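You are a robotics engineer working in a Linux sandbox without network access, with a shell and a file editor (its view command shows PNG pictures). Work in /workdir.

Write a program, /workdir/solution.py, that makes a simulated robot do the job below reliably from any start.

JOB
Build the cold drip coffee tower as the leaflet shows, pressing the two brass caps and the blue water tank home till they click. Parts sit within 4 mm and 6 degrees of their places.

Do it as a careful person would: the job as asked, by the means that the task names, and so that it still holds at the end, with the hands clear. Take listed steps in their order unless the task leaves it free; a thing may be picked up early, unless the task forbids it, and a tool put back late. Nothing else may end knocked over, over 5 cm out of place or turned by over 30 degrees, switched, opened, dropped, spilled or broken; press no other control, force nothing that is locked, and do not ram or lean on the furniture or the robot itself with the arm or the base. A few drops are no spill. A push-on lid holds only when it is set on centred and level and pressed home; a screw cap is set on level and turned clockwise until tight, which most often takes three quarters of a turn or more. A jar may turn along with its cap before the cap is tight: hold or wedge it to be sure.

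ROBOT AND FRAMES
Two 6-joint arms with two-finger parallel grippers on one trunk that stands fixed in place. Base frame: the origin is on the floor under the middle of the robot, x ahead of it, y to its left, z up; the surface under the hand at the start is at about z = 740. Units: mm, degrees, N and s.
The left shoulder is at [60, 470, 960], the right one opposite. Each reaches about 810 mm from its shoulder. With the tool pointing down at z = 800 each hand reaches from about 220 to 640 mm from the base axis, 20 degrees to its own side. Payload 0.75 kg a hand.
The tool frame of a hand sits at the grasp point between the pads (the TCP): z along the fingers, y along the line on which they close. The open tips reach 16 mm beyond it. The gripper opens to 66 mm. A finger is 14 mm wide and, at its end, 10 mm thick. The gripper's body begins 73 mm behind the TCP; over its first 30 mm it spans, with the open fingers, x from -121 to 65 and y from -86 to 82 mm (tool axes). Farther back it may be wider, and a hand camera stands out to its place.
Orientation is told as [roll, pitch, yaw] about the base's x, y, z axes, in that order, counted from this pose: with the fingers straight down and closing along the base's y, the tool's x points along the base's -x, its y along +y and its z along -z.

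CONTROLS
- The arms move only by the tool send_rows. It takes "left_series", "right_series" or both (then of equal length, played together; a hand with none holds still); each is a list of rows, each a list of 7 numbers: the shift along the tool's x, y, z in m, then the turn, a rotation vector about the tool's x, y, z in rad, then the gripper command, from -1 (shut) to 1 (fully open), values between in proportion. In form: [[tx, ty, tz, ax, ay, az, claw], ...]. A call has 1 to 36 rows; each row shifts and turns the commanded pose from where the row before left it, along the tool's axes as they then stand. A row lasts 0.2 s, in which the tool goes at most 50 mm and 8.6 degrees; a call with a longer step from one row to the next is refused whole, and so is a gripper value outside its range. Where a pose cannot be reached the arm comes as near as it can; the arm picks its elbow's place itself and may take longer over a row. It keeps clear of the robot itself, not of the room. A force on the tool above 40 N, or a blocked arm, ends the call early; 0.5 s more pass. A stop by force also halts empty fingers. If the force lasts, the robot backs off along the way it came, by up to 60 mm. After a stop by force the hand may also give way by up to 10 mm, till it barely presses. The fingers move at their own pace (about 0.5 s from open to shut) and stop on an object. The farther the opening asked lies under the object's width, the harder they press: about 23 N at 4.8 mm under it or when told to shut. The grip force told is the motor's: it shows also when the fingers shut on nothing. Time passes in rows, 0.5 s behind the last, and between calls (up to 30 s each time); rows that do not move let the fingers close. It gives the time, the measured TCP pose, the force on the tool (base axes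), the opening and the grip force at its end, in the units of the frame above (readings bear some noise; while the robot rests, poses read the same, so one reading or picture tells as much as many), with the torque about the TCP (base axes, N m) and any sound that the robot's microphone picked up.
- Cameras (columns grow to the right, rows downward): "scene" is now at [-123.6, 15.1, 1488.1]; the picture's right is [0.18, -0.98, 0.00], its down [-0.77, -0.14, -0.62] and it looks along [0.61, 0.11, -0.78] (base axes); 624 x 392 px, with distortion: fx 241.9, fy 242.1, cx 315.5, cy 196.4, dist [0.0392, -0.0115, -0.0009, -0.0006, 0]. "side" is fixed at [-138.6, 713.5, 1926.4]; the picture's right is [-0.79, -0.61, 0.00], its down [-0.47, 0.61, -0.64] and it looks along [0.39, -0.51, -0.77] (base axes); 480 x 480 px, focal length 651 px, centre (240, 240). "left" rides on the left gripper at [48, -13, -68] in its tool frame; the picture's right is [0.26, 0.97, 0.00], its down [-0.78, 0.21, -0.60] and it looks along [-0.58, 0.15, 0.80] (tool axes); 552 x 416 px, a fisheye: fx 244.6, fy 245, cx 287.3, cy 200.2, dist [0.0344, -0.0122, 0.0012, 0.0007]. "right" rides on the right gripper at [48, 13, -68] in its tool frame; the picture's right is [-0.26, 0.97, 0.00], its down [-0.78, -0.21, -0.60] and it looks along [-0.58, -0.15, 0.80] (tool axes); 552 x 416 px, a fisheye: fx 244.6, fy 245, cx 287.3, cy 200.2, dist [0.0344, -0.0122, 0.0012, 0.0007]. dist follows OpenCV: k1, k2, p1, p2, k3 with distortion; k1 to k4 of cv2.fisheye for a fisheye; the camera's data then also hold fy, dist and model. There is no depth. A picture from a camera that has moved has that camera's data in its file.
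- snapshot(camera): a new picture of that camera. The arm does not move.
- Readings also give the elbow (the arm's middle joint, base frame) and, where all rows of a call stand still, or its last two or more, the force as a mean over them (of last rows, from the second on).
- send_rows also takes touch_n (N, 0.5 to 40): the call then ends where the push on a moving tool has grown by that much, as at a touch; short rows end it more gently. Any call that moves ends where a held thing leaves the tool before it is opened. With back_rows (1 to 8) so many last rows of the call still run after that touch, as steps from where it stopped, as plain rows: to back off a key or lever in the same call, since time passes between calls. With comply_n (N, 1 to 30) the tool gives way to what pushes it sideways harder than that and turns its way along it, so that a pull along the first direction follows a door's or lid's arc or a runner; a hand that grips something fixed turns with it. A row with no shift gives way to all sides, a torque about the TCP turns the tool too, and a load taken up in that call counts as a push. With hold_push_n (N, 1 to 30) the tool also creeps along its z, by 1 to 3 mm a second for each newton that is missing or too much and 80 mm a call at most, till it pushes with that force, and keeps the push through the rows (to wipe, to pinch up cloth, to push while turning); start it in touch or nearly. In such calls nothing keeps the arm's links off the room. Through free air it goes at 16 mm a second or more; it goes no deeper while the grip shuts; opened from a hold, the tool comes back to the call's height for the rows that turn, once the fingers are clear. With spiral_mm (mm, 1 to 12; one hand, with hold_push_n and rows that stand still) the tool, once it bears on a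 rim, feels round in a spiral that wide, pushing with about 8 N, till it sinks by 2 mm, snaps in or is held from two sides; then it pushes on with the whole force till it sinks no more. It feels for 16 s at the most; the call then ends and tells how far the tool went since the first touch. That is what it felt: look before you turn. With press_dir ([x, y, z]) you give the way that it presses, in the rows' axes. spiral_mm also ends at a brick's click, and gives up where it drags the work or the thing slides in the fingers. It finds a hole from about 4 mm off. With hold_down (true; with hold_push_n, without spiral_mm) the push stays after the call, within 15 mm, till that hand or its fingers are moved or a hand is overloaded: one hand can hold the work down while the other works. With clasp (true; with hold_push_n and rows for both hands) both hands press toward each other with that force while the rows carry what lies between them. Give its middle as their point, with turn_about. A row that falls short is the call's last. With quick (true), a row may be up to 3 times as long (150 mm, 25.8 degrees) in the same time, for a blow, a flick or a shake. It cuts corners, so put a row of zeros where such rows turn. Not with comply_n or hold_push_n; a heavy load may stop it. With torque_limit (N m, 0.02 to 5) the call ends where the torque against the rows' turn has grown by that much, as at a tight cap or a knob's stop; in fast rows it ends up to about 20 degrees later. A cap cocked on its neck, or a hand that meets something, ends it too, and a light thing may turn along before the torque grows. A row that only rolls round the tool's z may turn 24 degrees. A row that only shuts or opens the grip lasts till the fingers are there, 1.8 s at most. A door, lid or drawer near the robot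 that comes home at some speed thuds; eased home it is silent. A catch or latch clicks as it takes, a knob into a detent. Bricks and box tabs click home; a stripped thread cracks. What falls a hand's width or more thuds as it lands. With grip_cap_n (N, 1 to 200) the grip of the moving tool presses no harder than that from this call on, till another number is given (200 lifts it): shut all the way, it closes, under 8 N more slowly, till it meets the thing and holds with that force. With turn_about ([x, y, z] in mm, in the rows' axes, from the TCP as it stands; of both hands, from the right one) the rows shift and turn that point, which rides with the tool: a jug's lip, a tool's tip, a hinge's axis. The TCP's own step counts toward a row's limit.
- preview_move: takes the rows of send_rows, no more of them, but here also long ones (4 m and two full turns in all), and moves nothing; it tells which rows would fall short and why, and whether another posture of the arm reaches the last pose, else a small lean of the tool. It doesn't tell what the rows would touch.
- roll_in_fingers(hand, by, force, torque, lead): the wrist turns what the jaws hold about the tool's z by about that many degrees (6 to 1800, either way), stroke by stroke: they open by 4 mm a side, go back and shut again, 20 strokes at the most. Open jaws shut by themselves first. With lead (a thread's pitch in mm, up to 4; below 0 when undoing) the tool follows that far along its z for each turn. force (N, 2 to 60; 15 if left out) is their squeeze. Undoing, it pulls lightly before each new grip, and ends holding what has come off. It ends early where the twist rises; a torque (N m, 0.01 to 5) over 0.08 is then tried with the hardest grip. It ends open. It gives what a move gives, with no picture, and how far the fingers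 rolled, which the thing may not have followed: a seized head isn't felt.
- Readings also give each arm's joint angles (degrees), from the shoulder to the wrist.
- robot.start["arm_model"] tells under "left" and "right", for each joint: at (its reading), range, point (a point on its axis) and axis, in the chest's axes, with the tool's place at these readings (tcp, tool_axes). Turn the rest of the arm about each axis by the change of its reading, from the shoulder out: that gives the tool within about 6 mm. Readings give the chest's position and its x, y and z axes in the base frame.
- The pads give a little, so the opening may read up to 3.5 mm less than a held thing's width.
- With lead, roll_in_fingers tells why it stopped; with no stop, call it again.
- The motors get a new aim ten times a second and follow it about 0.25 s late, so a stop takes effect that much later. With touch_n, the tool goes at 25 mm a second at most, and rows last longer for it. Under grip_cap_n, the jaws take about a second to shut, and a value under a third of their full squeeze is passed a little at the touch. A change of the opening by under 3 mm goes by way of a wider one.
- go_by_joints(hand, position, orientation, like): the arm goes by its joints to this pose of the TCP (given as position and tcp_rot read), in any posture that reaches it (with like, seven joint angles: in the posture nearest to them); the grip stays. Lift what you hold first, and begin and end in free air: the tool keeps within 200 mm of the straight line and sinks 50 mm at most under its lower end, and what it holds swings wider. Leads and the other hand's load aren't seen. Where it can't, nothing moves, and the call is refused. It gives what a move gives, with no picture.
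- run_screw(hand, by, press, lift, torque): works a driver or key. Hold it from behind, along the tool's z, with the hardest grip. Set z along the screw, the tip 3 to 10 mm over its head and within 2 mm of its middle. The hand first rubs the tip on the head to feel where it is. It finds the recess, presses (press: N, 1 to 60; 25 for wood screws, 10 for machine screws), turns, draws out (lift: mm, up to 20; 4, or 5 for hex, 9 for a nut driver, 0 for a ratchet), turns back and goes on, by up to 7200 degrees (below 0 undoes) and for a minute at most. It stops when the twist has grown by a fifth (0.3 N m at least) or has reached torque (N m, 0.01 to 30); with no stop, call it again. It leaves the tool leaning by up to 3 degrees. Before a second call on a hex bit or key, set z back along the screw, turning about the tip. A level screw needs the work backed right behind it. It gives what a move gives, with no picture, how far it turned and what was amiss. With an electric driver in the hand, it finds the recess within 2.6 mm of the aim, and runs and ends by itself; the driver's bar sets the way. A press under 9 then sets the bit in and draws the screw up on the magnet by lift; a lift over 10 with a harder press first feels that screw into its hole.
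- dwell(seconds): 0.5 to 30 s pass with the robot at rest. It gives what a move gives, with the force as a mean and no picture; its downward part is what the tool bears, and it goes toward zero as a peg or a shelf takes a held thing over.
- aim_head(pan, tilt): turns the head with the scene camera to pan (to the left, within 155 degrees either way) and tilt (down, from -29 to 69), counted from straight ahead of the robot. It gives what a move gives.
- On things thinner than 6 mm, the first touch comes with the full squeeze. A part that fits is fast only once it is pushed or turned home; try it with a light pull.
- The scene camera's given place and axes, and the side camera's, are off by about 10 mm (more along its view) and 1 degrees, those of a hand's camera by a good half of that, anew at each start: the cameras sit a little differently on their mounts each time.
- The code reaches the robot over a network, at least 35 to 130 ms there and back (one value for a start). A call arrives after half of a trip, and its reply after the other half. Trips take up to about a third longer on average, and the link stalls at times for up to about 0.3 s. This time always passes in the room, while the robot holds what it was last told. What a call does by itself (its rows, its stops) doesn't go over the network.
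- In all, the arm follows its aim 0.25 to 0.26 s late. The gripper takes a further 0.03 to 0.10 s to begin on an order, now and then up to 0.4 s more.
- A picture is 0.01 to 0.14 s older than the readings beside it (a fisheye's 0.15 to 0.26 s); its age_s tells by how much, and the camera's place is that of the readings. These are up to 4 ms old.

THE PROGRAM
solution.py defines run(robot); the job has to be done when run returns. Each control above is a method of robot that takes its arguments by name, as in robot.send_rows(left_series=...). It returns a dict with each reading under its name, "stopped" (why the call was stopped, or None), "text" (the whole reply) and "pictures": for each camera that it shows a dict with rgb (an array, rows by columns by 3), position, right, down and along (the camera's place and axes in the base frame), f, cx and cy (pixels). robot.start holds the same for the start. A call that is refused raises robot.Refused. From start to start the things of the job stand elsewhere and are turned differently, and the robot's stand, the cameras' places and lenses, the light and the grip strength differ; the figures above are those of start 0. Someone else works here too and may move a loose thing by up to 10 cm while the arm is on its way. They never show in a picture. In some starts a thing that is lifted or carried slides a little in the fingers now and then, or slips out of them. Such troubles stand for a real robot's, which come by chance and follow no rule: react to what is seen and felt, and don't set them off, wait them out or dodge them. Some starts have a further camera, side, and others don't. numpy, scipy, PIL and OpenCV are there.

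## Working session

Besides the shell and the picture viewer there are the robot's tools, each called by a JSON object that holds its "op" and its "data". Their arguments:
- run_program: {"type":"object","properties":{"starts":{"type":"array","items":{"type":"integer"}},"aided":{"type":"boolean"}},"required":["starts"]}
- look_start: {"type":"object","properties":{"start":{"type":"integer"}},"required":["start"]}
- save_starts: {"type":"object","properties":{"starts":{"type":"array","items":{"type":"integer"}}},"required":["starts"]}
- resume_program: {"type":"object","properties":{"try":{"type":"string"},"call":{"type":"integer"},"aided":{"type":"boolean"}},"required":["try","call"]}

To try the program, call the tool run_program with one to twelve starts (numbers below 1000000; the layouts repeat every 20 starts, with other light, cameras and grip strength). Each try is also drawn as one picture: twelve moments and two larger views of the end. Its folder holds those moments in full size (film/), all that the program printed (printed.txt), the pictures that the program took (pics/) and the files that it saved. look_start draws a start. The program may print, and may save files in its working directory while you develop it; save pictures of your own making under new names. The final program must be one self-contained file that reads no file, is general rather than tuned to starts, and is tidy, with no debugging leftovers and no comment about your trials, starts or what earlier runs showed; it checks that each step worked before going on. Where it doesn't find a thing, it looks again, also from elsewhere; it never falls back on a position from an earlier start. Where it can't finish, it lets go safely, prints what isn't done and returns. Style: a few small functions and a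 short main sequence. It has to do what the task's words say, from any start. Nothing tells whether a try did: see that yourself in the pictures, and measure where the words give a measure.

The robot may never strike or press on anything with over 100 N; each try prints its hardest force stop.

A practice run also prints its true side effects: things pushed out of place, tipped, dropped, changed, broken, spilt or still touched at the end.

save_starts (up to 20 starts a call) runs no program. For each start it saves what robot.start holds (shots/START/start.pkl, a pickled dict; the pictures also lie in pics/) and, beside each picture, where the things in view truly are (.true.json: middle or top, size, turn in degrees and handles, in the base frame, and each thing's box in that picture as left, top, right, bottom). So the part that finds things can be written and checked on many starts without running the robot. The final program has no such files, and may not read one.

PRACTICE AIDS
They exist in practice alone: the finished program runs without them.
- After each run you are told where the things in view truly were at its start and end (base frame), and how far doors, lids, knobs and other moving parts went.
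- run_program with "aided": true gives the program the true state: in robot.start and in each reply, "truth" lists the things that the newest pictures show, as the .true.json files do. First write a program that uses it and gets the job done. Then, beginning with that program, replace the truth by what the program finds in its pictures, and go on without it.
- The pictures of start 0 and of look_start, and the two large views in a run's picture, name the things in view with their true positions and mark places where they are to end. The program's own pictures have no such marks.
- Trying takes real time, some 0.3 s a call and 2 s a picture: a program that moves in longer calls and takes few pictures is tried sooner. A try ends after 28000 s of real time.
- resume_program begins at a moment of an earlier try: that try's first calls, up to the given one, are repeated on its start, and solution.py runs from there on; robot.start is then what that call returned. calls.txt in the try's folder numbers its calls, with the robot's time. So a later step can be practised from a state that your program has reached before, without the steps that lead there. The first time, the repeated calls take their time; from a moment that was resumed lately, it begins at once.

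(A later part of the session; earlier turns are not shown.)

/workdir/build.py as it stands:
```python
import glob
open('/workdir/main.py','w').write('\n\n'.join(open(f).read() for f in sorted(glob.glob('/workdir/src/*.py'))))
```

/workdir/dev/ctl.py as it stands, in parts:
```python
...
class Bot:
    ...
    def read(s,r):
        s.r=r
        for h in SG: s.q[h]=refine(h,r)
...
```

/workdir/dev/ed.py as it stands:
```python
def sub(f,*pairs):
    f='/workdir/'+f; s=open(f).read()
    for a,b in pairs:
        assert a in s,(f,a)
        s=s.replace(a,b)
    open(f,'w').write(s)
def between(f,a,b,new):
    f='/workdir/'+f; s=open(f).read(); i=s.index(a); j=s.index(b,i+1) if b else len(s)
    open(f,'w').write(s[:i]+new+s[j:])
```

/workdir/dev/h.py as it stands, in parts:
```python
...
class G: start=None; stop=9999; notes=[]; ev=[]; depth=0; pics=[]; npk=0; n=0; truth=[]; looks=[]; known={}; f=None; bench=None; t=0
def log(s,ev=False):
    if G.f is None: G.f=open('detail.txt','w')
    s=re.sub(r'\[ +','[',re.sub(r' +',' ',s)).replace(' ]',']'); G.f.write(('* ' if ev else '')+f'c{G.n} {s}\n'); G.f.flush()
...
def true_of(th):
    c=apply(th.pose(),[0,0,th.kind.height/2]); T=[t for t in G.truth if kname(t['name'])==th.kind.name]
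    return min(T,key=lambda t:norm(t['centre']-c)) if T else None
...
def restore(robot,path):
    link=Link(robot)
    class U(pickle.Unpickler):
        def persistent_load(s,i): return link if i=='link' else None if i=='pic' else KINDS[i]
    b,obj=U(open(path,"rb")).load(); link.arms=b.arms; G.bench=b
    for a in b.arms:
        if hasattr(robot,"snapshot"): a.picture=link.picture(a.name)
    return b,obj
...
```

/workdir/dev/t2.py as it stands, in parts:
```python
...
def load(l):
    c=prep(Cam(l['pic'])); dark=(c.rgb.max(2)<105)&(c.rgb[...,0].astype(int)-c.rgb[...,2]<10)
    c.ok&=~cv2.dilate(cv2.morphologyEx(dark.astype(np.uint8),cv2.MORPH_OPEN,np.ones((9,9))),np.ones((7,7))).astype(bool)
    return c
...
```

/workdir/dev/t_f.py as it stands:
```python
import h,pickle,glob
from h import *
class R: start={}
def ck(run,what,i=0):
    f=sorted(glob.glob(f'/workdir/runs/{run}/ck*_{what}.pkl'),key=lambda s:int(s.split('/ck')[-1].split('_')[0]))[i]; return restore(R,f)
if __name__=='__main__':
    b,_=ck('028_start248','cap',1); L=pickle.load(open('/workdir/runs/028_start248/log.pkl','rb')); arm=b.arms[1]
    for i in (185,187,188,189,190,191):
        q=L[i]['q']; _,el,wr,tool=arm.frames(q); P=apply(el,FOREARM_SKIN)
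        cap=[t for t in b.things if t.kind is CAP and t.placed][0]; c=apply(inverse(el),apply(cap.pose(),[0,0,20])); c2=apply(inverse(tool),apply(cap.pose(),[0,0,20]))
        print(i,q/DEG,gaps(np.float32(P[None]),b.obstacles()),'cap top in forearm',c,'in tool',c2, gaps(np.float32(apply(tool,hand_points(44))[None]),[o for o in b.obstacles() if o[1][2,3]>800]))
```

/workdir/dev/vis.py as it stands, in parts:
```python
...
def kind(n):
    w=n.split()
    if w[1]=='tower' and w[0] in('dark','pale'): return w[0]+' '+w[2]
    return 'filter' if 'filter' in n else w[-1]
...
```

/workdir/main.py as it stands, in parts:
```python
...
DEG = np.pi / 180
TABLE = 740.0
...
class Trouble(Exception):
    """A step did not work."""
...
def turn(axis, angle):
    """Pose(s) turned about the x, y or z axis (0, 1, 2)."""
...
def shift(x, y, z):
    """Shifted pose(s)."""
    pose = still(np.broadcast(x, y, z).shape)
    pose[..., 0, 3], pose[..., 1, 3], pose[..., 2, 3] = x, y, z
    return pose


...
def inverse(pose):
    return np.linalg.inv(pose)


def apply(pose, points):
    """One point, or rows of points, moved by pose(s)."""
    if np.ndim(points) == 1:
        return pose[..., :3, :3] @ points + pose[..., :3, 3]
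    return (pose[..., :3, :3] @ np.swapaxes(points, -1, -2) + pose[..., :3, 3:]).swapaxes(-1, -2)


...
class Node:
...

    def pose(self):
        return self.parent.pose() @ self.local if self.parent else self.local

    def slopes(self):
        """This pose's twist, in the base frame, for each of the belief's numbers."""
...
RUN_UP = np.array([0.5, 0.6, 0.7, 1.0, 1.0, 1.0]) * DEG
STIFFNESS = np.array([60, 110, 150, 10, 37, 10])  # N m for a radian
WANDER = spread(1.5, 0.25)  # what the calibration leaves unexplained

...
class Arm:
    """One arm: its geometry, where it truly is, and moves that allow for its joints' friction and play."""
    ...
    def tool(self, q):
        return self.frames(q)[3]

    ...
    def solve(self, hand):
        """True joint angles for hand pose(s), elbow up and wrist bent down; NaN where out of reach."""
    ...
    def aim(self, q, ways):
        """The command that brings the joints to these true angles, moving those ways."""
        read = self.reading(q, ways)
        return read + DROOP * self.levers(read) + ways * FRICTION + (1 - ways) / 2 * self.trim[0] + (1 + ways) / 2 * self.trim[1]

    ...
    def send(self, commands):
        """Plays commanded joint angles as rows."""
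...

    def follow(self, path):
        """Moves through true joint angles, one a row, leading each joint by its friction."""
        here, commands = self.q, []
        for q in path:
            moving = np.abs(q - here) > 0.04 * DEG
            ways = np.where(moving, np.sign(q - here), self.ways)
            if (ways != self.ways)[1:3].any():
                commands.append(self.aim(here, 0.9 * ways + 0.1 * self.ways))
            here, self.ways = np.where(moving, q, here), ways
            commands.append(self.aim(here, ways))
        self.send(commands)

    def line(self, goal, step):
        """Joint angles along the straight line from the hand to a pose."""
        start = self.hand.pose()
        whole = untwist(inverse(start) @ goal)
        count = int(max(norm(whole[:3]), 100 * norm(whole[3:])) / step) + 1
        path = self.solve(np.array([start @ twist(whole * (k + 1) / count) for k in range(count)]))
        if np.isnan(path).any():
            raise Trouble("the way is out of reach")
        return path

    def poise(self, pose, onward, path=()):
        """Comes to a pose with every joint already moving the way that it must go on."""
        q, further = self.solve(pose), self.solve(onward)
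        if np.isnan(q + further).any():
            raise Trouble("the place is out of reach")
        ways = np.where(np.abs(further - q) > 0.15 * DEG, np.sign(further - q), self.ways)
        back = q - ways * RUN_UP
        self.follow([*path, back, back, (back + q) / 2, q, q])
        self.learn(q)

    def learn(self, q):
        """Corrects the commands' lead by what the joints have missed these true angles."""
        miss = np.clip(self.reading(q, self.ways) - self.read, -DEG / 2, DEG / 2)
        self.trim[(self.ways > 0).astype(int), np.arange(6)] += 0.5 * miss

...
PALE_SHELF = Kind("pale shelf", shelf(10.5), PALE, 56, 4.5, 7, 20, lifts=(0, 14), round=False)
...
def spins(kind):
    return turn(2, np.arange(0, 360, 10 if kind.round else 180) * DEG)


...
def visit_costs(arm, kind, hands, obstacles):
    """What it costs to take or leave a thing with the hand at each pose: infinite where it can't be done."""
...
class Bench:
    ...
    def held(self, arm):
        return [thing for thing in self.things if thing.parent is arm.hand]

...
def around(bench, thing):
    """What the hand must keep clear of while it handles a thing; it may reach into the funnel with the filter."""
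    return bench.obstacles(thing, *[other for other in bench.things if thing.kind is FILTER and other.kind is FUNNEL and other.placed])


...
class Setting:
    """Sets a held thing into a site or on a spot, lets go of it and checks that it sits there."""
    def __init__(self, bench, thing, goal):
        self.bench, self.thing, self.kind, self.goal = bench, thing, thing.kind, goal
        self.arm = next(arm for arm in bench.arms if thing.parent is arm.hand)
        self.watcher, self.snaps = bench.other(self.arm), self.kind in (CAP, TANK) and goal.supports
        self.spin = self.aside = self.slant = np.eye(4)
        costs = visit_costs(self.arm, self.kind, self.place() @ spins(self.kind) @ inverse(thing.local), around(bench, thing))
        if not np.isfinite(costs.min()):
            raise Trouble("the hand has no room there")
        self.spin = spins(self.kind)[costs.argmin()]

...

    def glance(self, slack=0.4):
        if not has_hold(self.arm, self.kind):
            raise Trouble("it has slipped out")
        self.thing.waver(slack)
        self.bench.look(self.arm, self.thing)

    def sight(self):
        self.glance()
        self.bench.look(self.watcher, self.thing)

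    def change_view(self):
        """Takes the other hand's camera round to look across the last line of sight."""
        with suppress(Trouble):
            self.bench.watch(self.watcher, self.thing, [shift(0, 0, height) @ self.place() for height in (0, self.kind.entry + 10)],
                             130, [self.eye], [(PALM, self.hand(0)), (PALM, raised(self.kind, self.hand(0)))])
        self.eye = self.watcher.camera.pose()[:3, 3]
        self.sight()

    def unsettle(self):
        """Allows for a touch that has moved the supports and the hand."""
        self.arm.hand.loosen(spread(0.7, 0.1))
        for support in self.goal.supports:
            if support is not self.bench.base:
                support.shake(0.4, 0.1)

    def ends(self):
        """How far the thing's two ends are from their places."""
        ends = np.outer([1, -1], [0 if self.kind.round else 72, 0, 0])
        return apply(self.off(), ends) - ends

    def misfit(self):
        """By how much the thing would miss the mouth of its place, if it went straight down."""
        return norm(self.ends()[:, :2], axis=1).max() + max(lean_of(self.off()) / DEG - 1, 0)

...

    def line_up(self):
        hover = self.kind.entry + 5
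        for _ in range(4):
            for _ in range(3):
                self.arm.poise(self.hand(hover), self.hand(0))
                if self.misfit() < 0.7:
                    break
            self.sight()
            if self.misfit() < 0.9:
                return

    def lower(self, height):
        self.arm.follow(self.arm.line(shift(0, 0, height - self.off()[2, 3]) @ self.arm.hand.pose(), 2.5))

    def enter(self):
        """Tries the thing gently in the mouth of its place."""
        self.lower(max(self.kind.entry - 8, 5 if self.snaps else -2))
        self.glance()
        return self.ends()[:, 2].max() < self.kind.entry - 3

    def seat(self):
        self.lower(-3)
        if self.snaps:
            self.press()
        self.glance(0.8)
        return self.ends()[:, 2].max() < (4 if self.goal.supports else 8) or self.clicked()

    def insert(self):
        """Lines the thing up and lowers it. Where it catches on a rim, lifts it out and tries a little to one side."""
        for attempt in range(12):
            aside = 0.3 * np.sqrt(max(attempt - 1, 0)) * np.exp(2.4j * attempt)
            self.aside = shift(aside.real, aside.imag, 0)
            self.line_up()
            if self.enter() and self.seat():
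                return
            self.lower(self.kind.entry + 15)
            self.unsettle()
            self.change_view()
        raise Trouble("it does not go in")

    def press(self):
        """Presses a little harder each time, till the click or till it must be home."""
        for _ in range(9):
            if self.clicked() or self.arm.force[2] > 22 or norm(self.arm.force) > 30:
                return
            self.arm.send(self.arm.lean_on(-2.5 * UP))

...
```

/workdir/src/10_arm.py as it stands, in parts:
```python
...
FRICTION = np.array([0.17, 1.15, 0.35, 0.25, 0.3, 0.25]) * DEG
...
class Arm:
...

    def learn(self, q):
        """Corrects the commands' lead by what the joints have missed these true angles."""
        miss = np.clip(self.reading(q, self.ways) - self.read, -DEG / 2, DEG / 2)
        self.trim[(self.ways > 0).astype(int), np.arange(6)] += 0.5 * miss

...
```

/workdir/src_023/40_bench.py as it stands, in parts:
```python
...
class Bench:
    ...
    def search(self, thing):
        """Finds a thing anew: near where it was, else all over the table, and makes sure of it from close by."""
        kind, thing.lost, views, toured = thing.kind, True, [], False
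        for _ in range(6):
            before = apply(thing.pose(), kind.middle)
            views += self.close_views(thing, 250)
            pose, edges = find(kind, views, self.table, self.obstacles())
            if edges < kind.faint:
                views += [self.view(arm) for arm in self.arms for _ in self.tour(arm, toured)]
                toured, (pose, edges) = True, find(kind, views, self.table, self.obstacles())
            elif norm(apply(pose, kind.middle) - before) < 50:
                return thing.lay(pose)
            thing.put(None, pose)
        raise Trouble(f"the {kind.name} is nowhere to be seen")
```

```bash
cd /workdir/dev; export OPENBLAS_NUM_THREADS=1; cat rd.py; cat > t_d.py <<'E'
import pickle,sys,numpy as np
np.set_printoptions(precision=2,suppress=True,linewidth=200)
L=pickle.load(open(f'/workdir/runs/{sys.argv[1]}/log.pkl','rb')); D=np.pi/180; p=None
for i,l in enumerate(L):
    if l['h']!=sys.argv[2]: continue
    if p is not None and l['fn'] in('trial','enter','seat'):
        print(i,l['fn'],'ways',l['ways'].astype(int),'dcmd',(l['command']-p['command'])/D,'dread',(l['read']-p['read'])/D,'lead0',(p['command']-p['read'])[:5]/D,'lead1',(l['command']-l['read'])[:5]/D)
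    p=l
print(p['q']/D)
E
python3 t_d.py 033_start243 right
```

```text
"nt.py RUN lookFrom lookTo hand: readings between looks"
import pickle,numpy as np,sys,glob
np.set_printoptions(precision=1,suppress=True,linewidth=200)
E=pickle.load(open(sorted(glob.glob(f'/workdir/runs/{sys.argv[1]}*'))[-1]+'/events.pkl','rb'))['ev']
a,b,h=int(sys.argv[2]),int(sys.argv[3]),sys.argv[4]; cur=-1
for e in E:
    if e[0]=='look':
        cur=e[3]
        if a<=cur<=b: print('look',cur,e[1])
    if e[0]=='note' and a<=cur<b and e[1]==h:
        r=e[2]; print(np.array(r[h+'_position']),np.array(r[h+'_tcp_rot']),'op',r[h+'_opening'],'F',np.array(r[h+'_force']),'grip',e[5],e[3].astype(int))
10 trial ways [-1 -1  1 -1 -1 -1] dcmd [ 0.01 -0.15  2.84  0.01 -2.74 -0.21] dread [-0.19 -0.1   1.9  -0.1  -2.12 -0.37] lead0 [-0.   -2.65 -0.4  -0.24  0.19] lead1 [ 0.19 -2.7   0.55 -0.12 -0.43]
11 trial ways [-1  1  1 -1 -1 -1] dcmd [-0.19  2.36  1.54 -0.11 -1.86 -0.34] dread [-0.12 -0.14  1.38 -0.11 -2.14 -0.31] lead0 [ 0.19 -2.7   0.55 -0.12 -0.43] lead1 [ 0.13 -0.2   0.71 -0.12 -0.15]
18 trial ways [-1 -1  1 -1 -1 -1] dcmd [ 0.01 -2.59  2.71 -0.06 -2.69 -0.34] dread [-0.17 -0.    1.9  -0.13 -2.09 -0.32] lead0 [ 0.   -0.5   0.33  0.1  -0.2 ] lead1 [ 0.19 -3.09  1.15  0.17 -0.81]
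19 trial ways [-1  1  1 -1 -1 -1] dcmd [-0.17  2.84  0.94 -0.13 -1.24 -0.22] dread [-0.05 -0.08  1.22  0.32 -1.88 -0.33] lead0 [ 0.19 -3.09  1.15  0.17 -0.81] lead1 [ 0.06 -0.17  0.87 -0.27 -0.16]
26 trial ways [-1  1  1 -1 -1 -1] dcmd [ 0.07  0.09  3.68 -0.12 -3.65 -0.45] dread [-0.04 -0.26  3.89  0.03 -4.11 -0.3 ] lead0 [-0.05 -0.71  0.59  0.02 -0.56] lead1 [ 0.07 -0.37  0.39 -0.13 -0.1 ]
37 trial ways [-1 -1  1 -1 -1 -1] dcmd [-0.09 -2.7   4.28  0.08 -4.25 -0.37] dread [-0.1  -0.66  3.3   0.1  -3.59 -0.16] lead0 [ 0.27 -0.51  0.15 -0.3  -0.11] lead1 [ 0.29 -2.54  1.13 -0.32 -0.78]
44 trial ways [-1 -1  1 -1 -1 -1] dcmd [-0.18 -1.05  7.27  0.01 -6.42 -0.8 ] dread [-0.12 -0.82  6.9  -0.18 -6.21 -0.28] lead0 [ 0.1  -2.88  0.27 -0.27 -0.35] lead1 [ 0.04 -3.11  0.63 -0.08 -0.56]
53 trial ways [-1 -1  1 -1 -1  1] dcmd [-0.18 -1.13  7.24 -0.05 -6.22  1.01] dread [-0.07 -1.51  6.58 -0.11 -6.1   0.5 ] lead0 [-0.02 -3.13  0.62 -0.17 -0.53] lead1 [-0.12 -2.74  1.29 -0.12 -0.65]
58 trial ways [-1 -1  1 -1 -1  1] dcmd [ 0.04 -0.38  3.36 -0.15 -2.95  0.17] dread [-0.22 -0.5   2.3   0.11 -2.51  0.01] lead0 [-0.09 -3.17  0.57  0.13 -0.5 ] lead1 [ 0.17 -3.05  1.63 -0.13 -0.95]
59 trial ways [-1 -1  1 -1 -1  1] dcmd [-0.22 -0.36  2.19  0.11 -2.54  0.  ] dread [-0.1  -1.49  3.24  0.   -3.17  0.46] lead0 [ 0.17 -3.05  1.63 -0.13 -0.95] lead1 [ 0.05 -1.92  0.57 -0.02 -0.33]
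64 trial ways [-1 -1  1  1 -1  1] dcmd [ 0.01 -0.54  4.98  0.2  -4.41  0.41] dread [-0.08 -1.38  5.31  0.07 -4.47  0.68] lead0 [ 0.02 -3.56  0.86 -0.08 -0.4 ] lead1 [ 0.11 -2.73  0.52  0.05 -0.33]
75 trial ways [-1 -1  1  1 -1  1] dcmd [-0.19 -1.91  8.75  0.32 -6.88  0.91] dread [-0.15 -2.61  8.79  0.4  -7.03  1.23] lead0 [ 0.16 -3.16  0.45 -0.11 -0.41] lead1 [ 0.12 -2.46  0.4  -0.2  -0.26]
82 trial ways [-1 -1  1  1 -1  1] dcmd [-0.02 -1.08  4.6   0.21 -3.57  0.67] dread [-0.05 -0.92  4.29  0.23 -3.38  0.65] lead0 [ 0.19 -3.01  0.15  0.07 -0.  ] lead1 [ 0.23 -3.17  0.46  0.04 -0.2 ]
83 trial ways [-1 -1  1  1 -1  1] dcmd [-0.05 -0.27  2.03  0.1  -1.8   0.32] dread [-0.03 -0.77  2.21  0.09 -2.02  0.39] lead0 [ 0.23 -3.17  0.46  0.04 -0.2 ] lead1 [ 0.2  -2.67  0.27  0.05  0.02]
[ 50.19  49.37  26.73 -11.29 108.58 -61.78]
```

```bash
cd /workdir/dev; export OPENBLAS_NUM_THREADS=1
cat > t_s.py <<'E'
import pickle,glob,numpy as np
np.set_printoptions(precision=1,suppress=True,linewidth=200)
for f in sorted(glob.glob('/workdir/runs/02[2-9]*/log.pkl')):
    try: L=pickle.load(open(f,'rb'))
    except Exception as e: continue
    out=[]
    for l in L:
        T=l['things']; held=[t for t in T if t[3] and t[0]=='pale shelf']; P=[t for t in T if t[0]=='pale post' and t[4]]; D=[t for t in T if t[0]=='dark post' and t[4]]
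        if held and len(P)==2 and held[0][1][2,3]>950:
            p=[t[1]@[0,0,89,1] for t in P]; d=[t[1]@[0,0,100,1] for t in D]; tp=[np.array(t['centre']) for t in l['truth'] if 'pale tower post' in t['name']]
            out.append((np.linalg.norm((p[0]-p[1])[:2])-144,np.linalg.norm((d[0]-d[1])[:2])-144,np.linalg.norm((tp[0]-tp[1])[:2])-144 if len(tp)==2 else np.nan,np.degrees(np.arccos(-l['hand'][2,2]))))
    if out: print(f.split('/')[-2],np.array(out[min(len(out)-1,1)]))
E
python3 t_s.py
```

```text
022_start200 [ 1.   0.7  1.  13.9]
022_start205 [0.8 0.1 0.2 0.3]
022_start211 [ 0.3 -0.4  0.4 14. ]
023_start221 [ 0.2  0.2 -1.  27.9]
023_start224 [ 0.4  0.1 -0.2  0.4]
023_start226 [-0.2  0.7 -1.5 20.7]
023_start231 [ 0.   0.4 -0.7 14.2]
023_start232 [ 0.6 -0.4 -0.6 20.9]
023_start234 [0.7 0.1 0.5 7.9]
028_start242 [ 1.4 -0.3  1.3 41.8]
028_start243 [1.3 0.  0.2 7.2]
028_start247 [-0.  -0.2  0.2  6.4]
028_start248 [-0.3  0.1 -0.6  0.4]
028_start249 [ 0.2 -0.   1.  13.2]
028_start250 [-0.3 -0.3 -0.   0.2]
028_start253 [-0.6 -0.6 -1.   0.6]
028_start255 [0.8 0.3 0.  6.9]
```

```bash
cd /workdir; export OPENBLAS_NUM_THREADS=1; cat dev/ed.py; cp -r src src_033; cat > dev/e6.py <<'E'
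from ed import *
A,J='10_arm','50_job'
sub(A,'''WANDER = spread''','''SHOULDER = np.arange(6) == 1
COARSENESS = np.array([700, 1e5, 1e5, 45, 45, 30])  # how badly each joint serves for small sideways moves
WANDER = spread''')
between(A,'    def follow(self, path):','    def line(self','''    def follow(self, path, joints=True):
        """Moves through true joint angles, one a row, leading each joint by its friction. Joints left out are eased till they stick."""
        here, commands, eased = self.q, [], self.aim(self.q, 0.5 * self.ways)
        for q in path:
            moving = np.abs(q - here) > 0.04 * DEG
            ways = np.where(moving, np.sign(q - here), self.ways)
            if (ways != self.ways)[1:3].any():
                commands.append(self.aim(here, 0.9 * ways + 0.1 * self.ways))
            here, self.ways = np.where(moving, q, here), ways
            commands.append(self.aim(here, ways))
        self.send(np.where(joints, commands, eased))

    def freeze(self):
        self.follow([self.q], False)

    def swing(self, angle):
        """Turns the shoulder alone, so that the hand keeps to its arc however the joint sticks and slips."""
        angles = np.linspace(0, angle, int(abs(angle) / (0.3 * DEG)) + 2)[1:]
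        self.follow(self.q + np.outer(angles, SHOULDER), SHOULDER)

    def nudge(self, points, moves):
        """Moves points that ride on the hand a little sideways, mainly by the wrist."""
        moved = apply(self.tool(self.q + 1e-5 * np.eye(7, 6)) @ inverse(self.pose()), points)[..., :2].reshape(7, -1)
        slopes = (moved[:6] - moved[6]).T / 1e-5
        step = np.linalg.solve(slopes.T @ slopes + np.diag(COARSENESS ** 2), slopes.T @ moves[:, :2].ravel())
        joints = np.abs(step * slopes).max(0) > 0.15
        self.arrive(self.q + step * joints, self.ways, [], joints)
        self.freeze()

''')
between(A,'        ways = np.where(np.abs(further - q)','    def learn(','''        self.arrive(q, np.where(np.abs(further - q) > 0.15 * DEG, np.sign(further - q), self.ways), path)

    def arrive(self, q, ways, path, joints=True):
        """Ends a path at these true angles, after a short run-up those ways."""
        back = q - ways * RUN_UP * joints
        self.follow([*path, back, back, (back + q) / 2, q, q], joints)
        self.learn(q)

''')
sub(J,'''    def pose(self):
        points = [apply(thing.pose(), [0 if thing.kind.round else self.along, 0, TABLE + self.height - thing.pose()[2, 3]])
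                  for thing in self.supports]
        return''','''    def points(self):
        return np.array([apply(thing.pose(), [0 if thing.kind.round else self.along, 0, TABLE + self.height - thing.pose()[2, 3]])
                         for thing in self.supports])

    def pose(self):
        points = self.points()
        return''')
between(J,'        self.spin = self.aside = self.slant','    def glance(','''        self.spin, self.aside, self.lead = np.eye(4), np.eye(4), 0
        costs = visit_costs(self.arm, self.kind, self.place() @ spins(self.kind) @ inverse(thing.local), around(bench, thing))
        if not np.isfinite(costs.min()):
            raise Trouble("the hand has no room there")
        self.spin = spins(self.kind)[costs.argmin()]
        self.pivot = shift(*self.arm.shoulder) @ turn(2, self.arm.solve(self.place() @ inverse(thing.local))[0])
        self.lever, _, level = (inverse(self.pivot) @ self.place())[:3, 3]
        self.swings = abs(level) < 35  # level with the shoulder, that joint alone moves the thing straight up and down

    def place(self):
        """Where the thing is aimed at. A shelf whose posts stand too near or too far apart favours its leading end."""
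        spare = norm(np.diff(self.goal.points(), axis=0)) - 144 if self.lead else 0
        return shift(0, 0, self.goal.drop) @ self.goal.pose() @ self.spin @ self.aside @ shift(self.lead * spare / 2, 0, 0)

    def rise(self, height):
        """The move that takes the thing from its place to a height on its way in."""
        plumb = self.kind.entry / 2 if self.swings else height
        return self.pivot @ turn(1, (plumb - height) / self.lever) @ inverse(self.pivot) @ shift(0, 0, plumb)

    def hand(self, height):
        return self.rise(height) @ self.place() @ inverse(self.thing.local)

    def off(self):
        """The thing's height above its place, and how it lies off its way in."""
        height = (self.thing.pose() - self.place())[2, 3]
        return shift(0, 0, height) @ inverse(self.rise(height) @ self.place()) @ self.thing.pose()

''')
between(J,'    def ends(self):','    def misfit(','''    def holes(self):
        return np.outer([1, -1], [0 if self.kind.round else 72, 0, 0])

    def ends(self):
        """How far the thing's two ends are from their places."""
        return apply(self.off(), self.holes()) - self.holes()

''')
between(J,'    def line_up(self):','    def enter(','''    def line_up(self):
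        hover = self.kind.entry + (9 if self.swings else 5)
        for _ in range(4):
            for _ in range(3):
                if self.swings and self.misfit() < 1.8 and abs(self.off()[2, 3] - hover) < 5:
                    self.refine()
                    break
                self.arm.poise(self.hand(hover), shift(0, 0, -hover) @ self.hand(hover))
                if not self.swings and self.misfit() < 0.7:
                    break
            self.sight()
            if self.misfit() < (0.5 if self.swings else 0.9):
                return

    def refine(self):
        """Takes out the last of the misfit, and leaves the joints stuck there."""
        self.arm.freeze()
        for _ in range(8):
            if norm(self.ends()[:, :2], axis=1).max() < 0.35:
                return
            self.arm.nudge(apply(self.thing.pose(), self.holes()), -self.ends() @ self.place()[:3, :3].T)

    def lower(self, height):
        fall = self.off()[2, 3] - height
        if self.swings:
            self.arm.swing(fall / self.lever)
        else:
            self.arm.follow(self.arm.line(shift(0, 0, -fall) @ self.arm.hand.pose(), 2.5))

''')
between(J,'    def insert(self):','    def press(','''    def work_in(self):
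        """Where only one end of a shelf has passed its post's ledge, eases the other, lines it up and lowers it again."""
        for _ in range(3):
            if not self.lead or self.ends()[:, 2].min() > 5:
                return False
            self.lead = np.sign(self.ends()[:, 2] @ [1, -1])
            self.lower(self.off()[2, 3] + 4)
            self.unsettle()
            self.sight()
            self.refine()
            if self.seat():
                return True
        return False

    def insert(self):
        """Lines the thing up and lowers it. Where it catches on a rim, lifts it out and tries a little to one side."""
        for attempt in range(12):
            aside = 0.3 * np.sqrt(max(attempt - 1, 0)) * np.exp(2.4j * attempt)
            self.aside = shift(aside.real, aside.imag, 0)
            self.lead = 0.7 * (-1) ** attempt if self.kind is PALE_SHELF and self.goal.supports else 0
            self.line_up()
            if self.enter() and (self.seat() or self.work_in()):
                return
            self.lower(self.kind.entry + 15)
            self.unsettle()
            self.change_view()
        raise Trouble("it does not go in")

''')
E
cd dev; python3 e6.py; cd ..; python3 build.py
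cat > dev/x_shelf.py <<'E'
from h import *
import h
def rel(S):
    P=np.array([apply(inverse(S.thing.pose()),apply(p.pose(),[0,0,89])) for p in S.goal.supports]); P=P[np.argsort(-P[:,0])]-[[72,0,0],[-72,0,0]]; return f'{P[0]} {P[1]}'
def tru(S):
    t=true_of(S.thing); return f"T {t['foot_top_z'][0]-941:.0f} {t['foot_top_z'][1]-950:.0f}"
_seat=Setting.seat
def seat(S):
    if S.kind is not PALE_SHELF or not S.goal.supports: return _seat(S)
    r0=rel(S); r=_seat(S); log(f'X lead {S.lead:.1f} {r0} | {rel(S)} | {tru(S)} F{S.arm.force.round()} {r}'); return r
Setting.seat=seat
_nudge=Arm.nudge
def nudge(a,p,m):
    q=a.q; P=inverse(a.pose()); _nudge(a,p,m); log(f'nudge want {m[:,:2].ravel()} got {(apply(a.pose()@P,p)-p)[:,:2].ravel()} dq {((a.q-q)/DEG*10).round()}')
Arm.nudge=nudge
def trial(S,k):
    S.lead=0.7*(-1)**k; S.line_up(); log(f'X == {k} mis {S.misfit():.1f} {rel(S)}')
    S.enter() and (S.seat() or S.work_in())
    S.lower(35); S.unsettle(); S.change_view()
_ins=Setting.insert
def insert(S):
    if S.kind is PALE_SHELF and S.goal.supports and not getattr(G,'did',0):
        G.did=1
        for k in range(G.trials): trial(S,k)
    _ins(S)
Setting.insert=insert; G.trials=8
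E
cat > solution.py <<'E'
import sys; sys.path[:0]=['/workdir/dev','/workdir']
import h,x_shelf
from h import G
def job(robot):
    b,S=h.restore(robot,'/workdir/runs/028_start243/ck423_enterpaleshelf.pkl')
    for a in b.arms: a.anchored=True
    S=h.Setting(b,S.thing,S.goal); S.eye=S.arm.camera.pose()[:3,3]; S.unsettle(); S.change_view(); S.change_view()
    for k in range(8): x_shelf.trial(S,k)
def run(robot): h.run(robot,job)
E
cd dev; python3 -c "
from t_f import *
b,S=ck('028_start243','enterpaleshelf'); S=Setting(b,S.thing,S.goal); print(S.swings,S.lever,S.off()[:3,3],S.misfit(), S.arm.solve(S.hand(29))/DEG, S.arm.solve(S.hand(0))/DEG); S.lead=1; print(S.ends())"
```

```text
def sub(f,*pairs):
    f='/workdir/'+f; s=open(f).read()
    for a,b in pairs:
        assert a in s,(f,a)
        s=s.replace(a,b)
    open(f,'w').write(s)
def between(f,a,b,new):
    f='/workdir/'+f; s=open(f).read(); i=s.index(a); j=s.index(b,i+1) if b else len(s)
    open(f,'w').write(s[:i]+new+s[j:])Traceback (most recent call last):
  File "/workdir/dev/e6.py", line 3, in <module>
    sub(A,'''WANDER = spread''','''SHOULDER = np.arange(6) == 1
    ~~~^^^^^^^^^^^^^^^^^^^^^^^^^^^^^^^^^^^^^^^^^^^^^^^^^^^^^^^^
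    COARSENESS = np.array([700, 1e5, 1e5, 45, 45, 30])  # how badly each joint serves for small sideways moves
    ^^^^^^^^^^^^^^^^^^^^^^^^^^^^^^^^^^^^^^^^^^^^^^^^^^^^^^^^^^^^^^^^^^^^^^^^^^^^^^^^^^^^^^^^^^^^^^^^^^^^^^^^^^
    WANDER = spread''')
    ^^^^^^^^^^^^^^^^^^^
  File "/workdir/dev/ed.py", line 2, in sub
    f='/workdir/'+f; s=open(f).read()
                       ~~~~^^^
FileNotFoundError: [Errno 2] No such file or directory: '/workdir/10_arm'
Traceback (most recent call last):
  File "<string>", line 3, in <module>
    b,S=ck('028_start243','enterpaleshelf'); S=Setting(b,S.thing,S.goal); print(S.swings,S.lever,S.off()[:3,3],S.misfit(), S.arm.solve(S.hand(29))/DEG, S.arm.solve(S.hand(0))/DEG); S.lead=1; print(S.ends())
                                                                                ^^^^^^^^
AttributeError: 'Setting' object has no attribute 'swings'
```

```bash
cd /workdir/dev; export OPENBLAS_NUM_THREADS=1; python3 - <<'E'
s=open('e6.py').read()
s=s.replace("from ed import *\nA,J='10_arm','50_job'","import ed\nfrom ed import between\ndef sub(f,a,b): ed.sub(f,(a,b))\nA,J='src/10_arm.py','src/50_job.py'")
i=s.index("        for _ in range(4):\n            for _ in range(3):\n                if self.swings and"); j=s.index("            self.sight()\n            if self.misfit() < (0.5")
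s=s[:i]+'''        for _ in range(4):
            for _ in range(3):
                if self.misfit() < (1.8 if self.swings else 0.7) and abs(self.off()[2, 3] - hover) < 4:
                    break
                self.arm.poise(self.hand(hover), shift(0, 0, -hover) @ self.hand(hover))
            if self.swings:
                self.refine()
'''+s[j:]
open('e6.py','w').write(s)
E
python3 e6.py; cd ..; python3 build.py; cd dev; python3 -c "
from t_f import *
b,S=ck('028_start243','enterpaleshelf'); S=Setting(b,S.thing,S.goal); print(S.swings,S.lever,S.off()[:3,3],S.misfit(), S.arm.solve(S.hand(29))/DEG, S.arm.solve(S.hand(0))/DEG); S.lead=1; print(S.ends())"
```

```text
True 539.0417703849637 [-4.5 -1.1 44.3] 7.651848582082506 [ 43.6  34.7  54.2   6.6  86.1 -64.8] [ 43.6  37.8  54.2   6.6  86.1 -64.8]
[[-5.1 -0.8 42.1]
 [-5.1 -1.3 46.6]]
```

{"op": "resume_program", "data": {"try": "028_start243", "call": 423, "aided": true}}

```text
start 243: the program ran to its end; ended at 1458 s after 545 calls; force stops 0; side effects: tower high is still touched; picture: runs/034_start243/film.png
truly, at the start (base frame, mm): coffee tower base middle [431.0, -85.0, 759.0], turned 108.0 degrees; dark tower post middle [579.0, 371.0, 811.0], turned -119.0 degrees; pale tower post middle [523.0, 269.0, 802.0], turned -119.0 degrees; dark tower post middle [551.0, 320.0, 811.0], turned -119.0 degrees; pale tower post middle [496.0, 218.0, 802.0], turned -119.0 degrees; dark tower shelf middle [469.0, -317.0, 758.0], turned -96.0 degrees; pale tower shelf middle [558.0, -326.0, 758.0], turned -96.0 degrees; small glass beaker middle [482.0, 103.0, 775.0], turned 5.0 degrees; amber coffee funnel middle [340.0, 415.0, 770.0], turned -98.0 degrees; steel filter disc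 middle [312.0, 279.0, 754.0], turned -18.0 degrees; white drip dish middle [386.0, 276.0, 748.0], turned 95.0 degrees; brass drip nozzle middle [291.0, 4.0, 757.0], turned 1.0 degrees; wooden tank lid middle [333.0, 170.0, 753.0], turned 106.0 degrees; brass post cap middle [588.0, -44.0, 750.0], turned 158.0 degrees; brass post cap middle [595.0, -92.0, 750.0], turned 96.0 degrees; blue water tank middle [365.0, -487.0, 776.0], turned -175.0 degrees
truly, at the end (base frame, mm): coffee tower base middle [431.0, -85.0, 759.0], turned 108.0 degrees; dark tower post middle [454.0, -154.0, 819.0], turned -85.0 degrees; pale tower post middle [409.0, -17.0, 911.0], turned -156.0 degrees; dark tower post middle [409.0, -17.0, 819.0], turned -99.0 degrees; pale tower post middle [454.0, -154.0, 911.0], turned 130.0 degrees; dark tower shelf middle [431.0, -85.0, 856.0], turned -72.0 degrees; pale tower shelf middle [433.0, -86.0, 973.0], turned -72.0 degrees; small glass beaker middle [432.0, -86.0, 795.0], turned 2.0 degrees; amber coffee funnel middle [432.0, -85.0, 873.0], turned -42.0 degrees; steel filter disc middle [432.0, -85.0, 880.0], turned 65.0 degrees; white drip dish middle [432.0, -84.0, 904.0], turned 163.0 degrees; brass drip nozzle middle [291.0, 4.0, 757.0], turned 1.0 degrees; wooden tank lid middle [333.0, 170.0, 753.0], turned 106.0 degrees; brass post cap middle [588.0, -44.0, 750.0], turned 158.0 degrees; brass post cap middle [595.0, -92.0, 750.0], turned 96.0 degrees; blue water tank middle [365.0, -487.0, 776.0], turned -175.0 degrees
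```

```bash
cd /workdir; cut -c1-220 runs/034_start243/detail.txt | grep -E ' X |END|CRASH'; sed -n 5,50p runs/034_start243/detail.txt | cut -c1-150 | sed 's/pale shelf //'
```

```text
c90 X == 0 mis 1.1 [-0.4 1.5 -15.1] [-1.7 1.3 -15.1]
c94 X lead 0.7 [-1.1 1.6 -2.3] [-2.3 1.3 -3.4] | [-0.2 1.2 7.6] [-1.6 1.7 0.7] | T -1 11 F[-8. -8. 5.] False
c116 X lead -1.0 [1.1 0.9 -0.3] [-0.3 0.7 -7.7] | [0.4 1.9 -1.2] [-1.1 1.8 -3.7] | T 9 9 F[-9. -10. 9.] False
c149 X == 1 mis 0.4 [1.7 0.5 -20.8] [-0.5 0.2 -18.5]
c153 X lead -0.7 [2.4 0.3 -2.3] [0.2 -0. -2.1] | [1.1 0. 0.4] [-0.9 -0. 7.] | T -1 10 F[-6. -5. 6.] False
c175 X lead 1.0 [-0.5 -0.6 -10.4] [-2.3 -0.1 -1.3] | [-0.2 -0.3 -1.3] [-2.1 0.1 7.6] | T -1 11 F[-8. -8. 6.] False
c197 X lead 1.0 [0.3 0.4 -1.4] [-1.3 0.5 8.6] | [-0.1 0.7 -2.1] [-1.7 0.6 7.6] | T -1 10 F[-1. -2. 13.] False
c219 X lead 1.0 [0.4 -1.3 3.4] [-1. -0.7 13.2] | [0.1 -0.4 5.8] [-1.6 0. 9.7] | T 0 0 F[-10. -10. 4.] True
c250 X == 2 mis 0.5 [-0.3 0.9 -18.6] [-2. 0.5 -15.9]
c254 X lead 0.7 [0.4 0.6 -2.9] [-1.3 0.4 -1.9] | [-0.1 2.4 -0.6] [-1.6 2.2 6.8] | T -1 10 F[-2. -3. 9.] False
c276 X lead 1.0 [-0. 0.8 -5.7] [-1.6 1. 4.4] | [1.9 0.7 7.1] [-0.4 1.3 10.2] | T 0 0 F[-7. -8. 5.] True
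c286 X == 3 mis 0.4 [0.6 0.8 -23.4] [-1.1 0.3 -18.7]
c290 X lead -0.7 [0.9 0.6 -4.8] [-0.8 0.1 -1.9] | [-0.1 2.3 -2.1] [-1.6 1.4 5.5] | T -1 10 F[-11. -11. 7.] False
c312 X lead 1.0 [-0.1 0.5 1.] [-1.1 0.3 10.2] | [0.4 0.4 7.5] [-1. 0.1 10.4] | T 0 0 F[-4. -4. 5.] True
c322 X == 4 mis 0.2 [-0.5 0.5 -25.4] [-2.5 0.5 -20.3]
c326 X lead 0.7 [-0.2 -0.5 -5.4] [-2.3 -0.4 -2.5] | [-0.2 -0.3 5.5] [-2.2 -0.3 1.1] | T -1 10 F[0. -1. 9.] False
c348 X lead -1.0 [1.4 0.4 7.2] [-0.5 0.7 -2.8] | [0.5 0.6 7.6] [-1.7 0.9 5.3] | T 0 0 F[-3. -5. 5.] False
c366 X lead -1.0 [1.6 -0.3 9.2] [-0.3 0. 7.4] | [1.3 -0.3 6.7] [-0.6 0.1 6.8] | T 0 0 F[-7. -6. 4.] True
c430 X == 5 mis 0.4 [1. 0.6 -19.] [-0.5 0. -16.4]
c434 X lead -0.7 [0.6 0.5 -2.5] [-0.9 0. -1.2] | [0.4 0.6 8.4] [-1.2 0.2 8.5] | T 0 1 F[-5. -4. 3.] True
c486 X == 6 mis 0.5 [0.3 0.3 -17.4] [-1.4 0.5 -14.9]
c490 X lead 0.7 [0.5 -0.1 -6.9] [-1.2 0.4 -5.5] | [-0.4 0.2 8.1] [-2.1 0.9 3.9] | T -1 7 F[-10. -10. -2.] False
c512 X lead -1.0 [1.2 -0.6 8.5] [-0.7 -1.1 2.2] | [1.6 -0.2 8.] [-0.5 -0.7 2.4] | T -1 7 F[1. 1. 4.] False
c526 X lead -1.0 [1.7 -0.2 8.2] [-0.3 0. 2.3] | [1.6 0.3 8.5] [-0.6 0.5 5.7] | T 0 1 F[-12. -11. -1.] True
c536 X == 7 mis 0.5 [2. 0.9 -16.9] [-0.6 0.9 -14.]
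c540 X lead -0.7 [2.1 0.5 -4.2] [-0.5 0.4 -2.3] | [1.8 0.4 7.6] [-0.8 0.4 8.3] | T 0 1 F[2. 1. 6.] True
* c545 END looks 100 t1457.3 wall 680 cpu 22 mem 196
c14 nudge want [0.6 0.7 0.5 0.7] got [1.3 0.6 1.7 0.7] dq [-0. -0. -1. -1. -4. -2.]
c16 nudge want [-0.8 0.1 -1.2 -0.] got [-1.4 0.4 -1.3 0.4] dq [-0. 1. -1. 4. 3. -0.]
c18 nudge want [0.6 -0.3 0.1 -0.5] got [1.1 0. 0.3 -0.3] dq [0. -0. -1. -2. -1. 4.]
c20 nudge want [-0.5 -0.3 -0.2 -0.2] got [-0.6 -0.7 -0.2 -0.6] dq [-0. 0. 0. -0. 2. -2.]
c22 nudge want [0.2 0.4 0. 0.4] got [0.6 1. 0.7 1.] dq [-0. 1. -6. 1. 3. -0.]
c24 nudge want [-0.4 -0.6 -0.6 -0.7] got [0.2 0. 0.5 0.2] dq [0. 2. -6. -1. 5. -1.]
c26 nudge want [-0.6 -0.7 -1.2 -0.9] got [1.1 -0.5 0.1 -0.8] dq [-0. 0. -1. -1. 1. 4.]
c28 nudge want [-1.7 -0.2 -1.3 -0.1] got [-0.3 1.6 0.1 1.7] dq [0. -0. 1. 3. -4. -2.]
c29 L4 line_up r j0.4/0.2 0.91/406 d0.4/0.2 e[2.4 3.4 3.4] lean 2.4/2 foot 227 off [1. -1.7 31.8] mis 2.0 op 55.1 F[-2. -3. 0.]
c30 L5 line_up l j0.4/0.1 0.73/212 d1.6/0.1 e[2.5 4. 2.] lean 2.3/2 foot 227 off [1.5 -2.1 30.4] mis 2.6
c34 nudge want [-1.4 -0.1 -1.4 -0.1] got [-1.1 -0.4 -1.1 -0.4] dq [0. 0. -0. 1. 3. 0.]
c36 nudge want [-0.3 0.4 -0.3 0.4] got [0.1 1. 0. 1.] dq [0. 0. 1. 2. -2. -0.]
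c38 nudge want [-0.4 -0.7 -0.3 -0.6] got [0.7 -0.9 0.9 -0.9] dq [0. 0. 4. -3. -4. -1.]
c40 nudge want [-1.1 0.3 -1.2 0.2] got [-2.2 0.1 -1.9 0.2] dq [0. 0. 1. 3. 3. -0.]
c42 nudge want [1.2 0.2 0.8 0.] got [2. 0.9 0.8 0.5] dq [1. -0. 0. -4. -5. 6.]
c44 nudge want [-0.8 -0.8 -0. -0.5] got [-1.5 -1.1 -0.3 -0.7] dq [0. 0. 2. -0. 1. -5.]
c46 nudge want [0.7 0.3 0.3 0.1] got [1.1 0.3 0.3 -0.] dq [0. 0. -1. -2. -1. 4.]
c48 nudge want [-0.4 0. -0. 0.1] got [0.2 0.5 0.1 0.5] dq [-0. -0. -1. 1. -1. -0.]
c49 L6 line_up r j0.0/0.0 0.91/395 d0.1/0.1 e[2.4 4.6 1.4] lean 1.7/2 foot 219 off [0.4 -0.5 21.9] mis 0.8 op 55.1 F[-8. -6. -4.]
c50 L7 line_up l j0.2/0.0 0.74/213 d0.2/0.0 e[2.5 3.6 1.3] lean 1.7/2 foot 219 off [0.4 -0.6 21.8] mis 0.9
c55 nudge want [0.2 -1. -0.3 -1.2] got [1.6 0. 0.8 -0.3] dq [0. -0. 1. -3. -3. 3.]
c57 nudge want [-1.4 -1. -1.2 -1.] got [-1.1 -0.6 -0.8 -0.5] dq [0. 0. 1. -0. 2. -1.]
c59 nudge want [-0.3 -0.4 -0.4 -0.4] got [-0.8 -0.6 -0.8 -0.5] dq [0. -0. 2. -0. 1. 0.]
c61 nudge want [0.6 0.2 0.4 0.1] got [-0.3 0.1 -0.2 0.1] dq [1. 0. 3. -1. -3. 0.]
c63 nudge want [0.9 0.1 0.7 0.] got [1.3 0.7 1.3 0.7] dq [0. -0. -0. -2. -4. -0.]
c65 nudge want [-0.4 -0.7 -0.6 -0.7] got [-0.3 -0.1 -0.1 -0.] dq [0. 0. 0. 0. 0. -1.]
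c67 nudge want [-0.1 -0.5 -0.5 -0.7] got [-1.3 -0.8 -1.8 -1.] dq [0. 0. -0. 1. 5. 3.]
c69 nudge want [1.2 0.3 1.3 0.3] got [1.4 -0.2 1.3 -0.2] dq [-0. 0. -1. -3. -2. 0.]
c70 L8 line_up r j0.0/0.0 0.90/397 d0.0/0.0 e[3.1 4.5 1.9] lean 1.8/2 foot 224 off [-0.5 0.1 26.4] mis 0.5 op 55.1 F[-9. -10. -5.]
c71 L9 line_up l j0.1/0.0 0.73/207 d0.1/0.0 e[3.2 4.5 1.8] lean 1.7/2 foot 225 off [-0.6 -0. 26.3] mis 0.6
c74 nudge want [-0.3 0.4 -0.1 0.5] got [0.3 -0.1 0.3 -0.1] dq [0. -0. -0. -1. -0. 0.]
c76 nudge want [-0.6 0.6 -0.4 0.6] got [-0.9 0.6 -0.8 0.7] dq [0. 1. -2. 2. 2. 0.]
c78 nudge want [0.3 -0.1 0.4 -0.1] got [0.5 1.1 0.4 1.] dq [1. 0. 0. -0. -3. 1.]
c80 nudge want [-0.2 -1.2 0. -1.1] got [0.6 -1. 0.6 -1.] dq [0. 0. 1. -4. 0. 0.]
c82 nudge want [-0.7 -0.2 -0.5 -0.1] got [-0.2 0.2 -0.2 0.2] dq [0. -0. 3. 0. -3. -0.]
c84 nudge want [-0.6 -0.4 -0.3 -0.3] got [0.4 -0.1 0.1 -0.2] dq [-0. 0. 2. -1. -2. 1.]
c86 nudge want [-0.9 -0.3 -0.4 -0.1] got [-1.3 -0.7 -1.5 -0.8] dq [-0. -0. 0. 1. 4. 1.]
c88 nudge want [0.5 0.5 1.1 0.6] got [1. 1.4 1.4 1.5] dq [0. 0. 0. -0. -5. -2.]
c89 L10 line_up r j0.0/0.0 0.91/396 d0.0/0.0 e[2.4 3.9 1.6] lean 2.0/2 foot 222 off [0.7 -0.7 24.1] mis 1.1 op 55.1 F[0. -1. -1.]
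c90 L11 line_up l j0.0/0.0 0.72/209 d0.2/0.0 e[2.5 3.8 1.8] lean 2.0/2 foot 222 off [0.5 -0.8 24.2] mis 1.1
c90 X == 0 mis 1.1 [-0.4 1.5 -15.1] [-1.7 1.3 -15.1]
c92 L12 enter r j0.0/0.0 0.90/395 d0.0/0.0 e[2.9 4.7 1.5] lean 0.9/1 foot 210 off [1.2 -1.4 12.] mis 1.9 op 55.1 F[-12. -12. -5.]
c94 L13 seat r j2.0/0.2 0.89/381 d2.2/2.1 e[2.5 2.2 0.5] lean 2.6/3 foot 200 off [0.2 -1.6 5.] mis 3.3 op 55.1 F[-8. -8. 5.]
c94 X lead 0.7 [-1.1 1.6 -2.3] [-2.3 1.3 -3.4] | [-0.2 1.2 7.6] [-1.6 1.7 0.7] | T -1 11 F[-8. -8. 5.] False
c96 L14 work_in r j0.0/0.0 0.89/371 d0.1/0.5 e[1. 3.1 -2.2] lean 2.9/3 foot 204 off [2.1 -2.4 6.4] mis 5.2 op 55.1 F[10. 9. -0.]
c97 L15 work_in l j0.2/0.0 0.82/207 d2.6/0.1 e[2.2 1.9 -0.1] lean 2.9/3 foot 204 off [0.6 -2.7 8.4] mis 5.3
```

```bash
cd /workdir/dev; export OPENBLAS_NUM_THREADS=1
cat > e7.py <<'E'
from ed import *
A,J='src/10_arm.py','src/50_job.py'
sub(A,('''        """Moves through true joint angles, one a row, leading each joint by its friction. Joints left out are eased till they stick."""
        here, commands, eased = self.q, [], self.aim(self.q, 0.5 * self.ways)
''','''        """Moves some joints through true angles, one a row, leading each by its friction."""
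        here, commands = self.q, []
'''),('''        self.send(np.where(joints, commands, eased))

    def freeze(self):
        self.follow([self.q], False)
''','''        self.send(np.where(joints, commands, self.command))

    def freeze(self, joints=True):
        """Eases joints that have just moved, so that their friction holds them."""
        self.send([self.command - 0.6 * self.ways * FRICTION * joints])
'''),('''joints = np.abs(step * slopes).max(0) > 0.15
        self.arrive(self.q + step * joints, self.ways, [], joints)
        self.freeze()
''','''joints = np.abs(step * slopes).max(0) > 0.22
        self.arrive(self.q + step * joints, self.ways, [], joints)
        self.freeze(joints)
'''),('''self.trim[(self.ways > 0).astype(int), np.arange(6)] += 0.5 * miss''','''self.trim[(self.ways > 0).astype(int), np.arange(6)] += 0.5 * miss * joints'''),
('''def learn(self, q):''','''def learn(self, q, joints=True):'''),('''joints)
        self.learn(q)''','''joints)
        self.learn(q, joints)'''))
sub(J,('''                self.arm.poise(self.hand(hover), shift(0, 0, -hover) @ self.hand(hover))
''','''                self.arm.poise(self.hand(hover), shift(0, 0, -hover) @ self.hand(hover))
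                if self.swings:
                    self.arm.freeze()
'''),('''        """Takes out the last of the misfit, and leaves the joints stuck there."""
        self.arm.freeze()
        for _ in range(8):
            if norm(self.ends()[:, :2], axis=1).max() < 0.35:
''','''        for _ in range(6):
            if norm(self.ends()[:, :2], axis=1).max() < (0.45 if self.lead else 0.6):
'''),('''if self.misfit() < (0.5 if self.swings else 0.9):''','''if self.misfit() < (0.6 if self.lead else 0.9):'''))
E
python3 e7.py; cd ..; python3 build.py; sed -i 's/range(8)/range(5)/' solution.py
```

```text
(no output)
```

{"op": "resume_program", "data": {"try": "028_start243", "call": 423, "aided": true}}

```text
start 243: the program ran to its end; ended at 1067 s after 217 calls; force stops 0; side effects: tower high is still touched; picture: runs/035_start243/film.png
truly, at the start (base frame, mm): coffee tower base middle [431.0, -85.0, 759.0], turned 108.0 degrees; dark tower post middle [579.0, 371.0, 811.0], turned -119.0 degrees; pale tower post middle [523.0, 269.0, 802.0], turned -119.0 degrees; dark tower post middle [551.0, 320.0, 811.0], turned -119.0 degrees; pale tower post middle [496.0, 218.0, 802.0], turned -119.0 degrees; dark tower shelf middle [469.0, -317.0, 758.0], turned -96.0 degrees; pale tower shelf middle [558.0, -326.0, 758.0], turned -96.0 degrees; small glass beaker middle [482.0, 103.0, 775.0], turned 5.0 degrees; amber coffee funnel middle [340.0, 415.0, 770.0], turned -98.0 degrees; steel filter disc middle [312.0, 279.0, 754.0], turned -18.0 degrees; white drip dish middle [386.0, 276.0, 748.0], turned 95.0 degrees; brass drip nozzle middle [291.0, 4.0, 757.0], turned 1.0 degrees; wooden tank lid middle [333.0, 170.0, 753.0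], turned 106.0 degrees; brass post cap middle [588.0, -44.0, 750.0], turned 158.0 degrees; brass post cap middle [595.0, -92.0, 750.0], turned 96.0 degrees; blue water tank middle [365.0, -487.0, 776.0], turned -175.0 degrees
truly, at the end (base frame, mm): coffee tower base middle [431.0, -85.0, 759.0], turned 108.0 degrees; dark tower post middle [454.0, -154.0, 819.0], turned -84.0 degrees; pale tower post middle [408.0, -17.0, 911.0], turned -156.0 degrees; dark tower post middle [408.0, -17.0, 819.0], turned -98.0 degrees; pale tower post middle [454.0, -154.0, 911.0], turned 132.0 degrees; dark tower shelf middle [431.0, -85.0, 856.0], turned -72.0 degrees; pale tower shelf middle [430.0, -86.0, 987.0], turned -72.0 degrees; small glass beaker middle [432.0, -86.0, 795.0], turned 2.0 degrees; amber coffee funnel middle [433.0, -85.0, 873.0], turned -42.0 degrees; steel filter disc middle [432.0, -85.0, 880.0], turned 65.0 degrees; white drip dish middle [432.0, -84.0, 904.0], turned 163.0 degrees; brass drip nozzle middle [291.0, 4.0, 757.0], turned 1.0 degrees; wooden tank lid middle [333.0, 170.0, 753.0], turned 106.0 degrees; brass post cap middle [588.0, -44.0, 750.0], turned 158.0 degrees; brass post cap middle [595.0, -92.0, 750.0], turned 96.0 degrees; blue water tank middle [365.0, -487.0, 776.0], turned -175.0 degrees
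```

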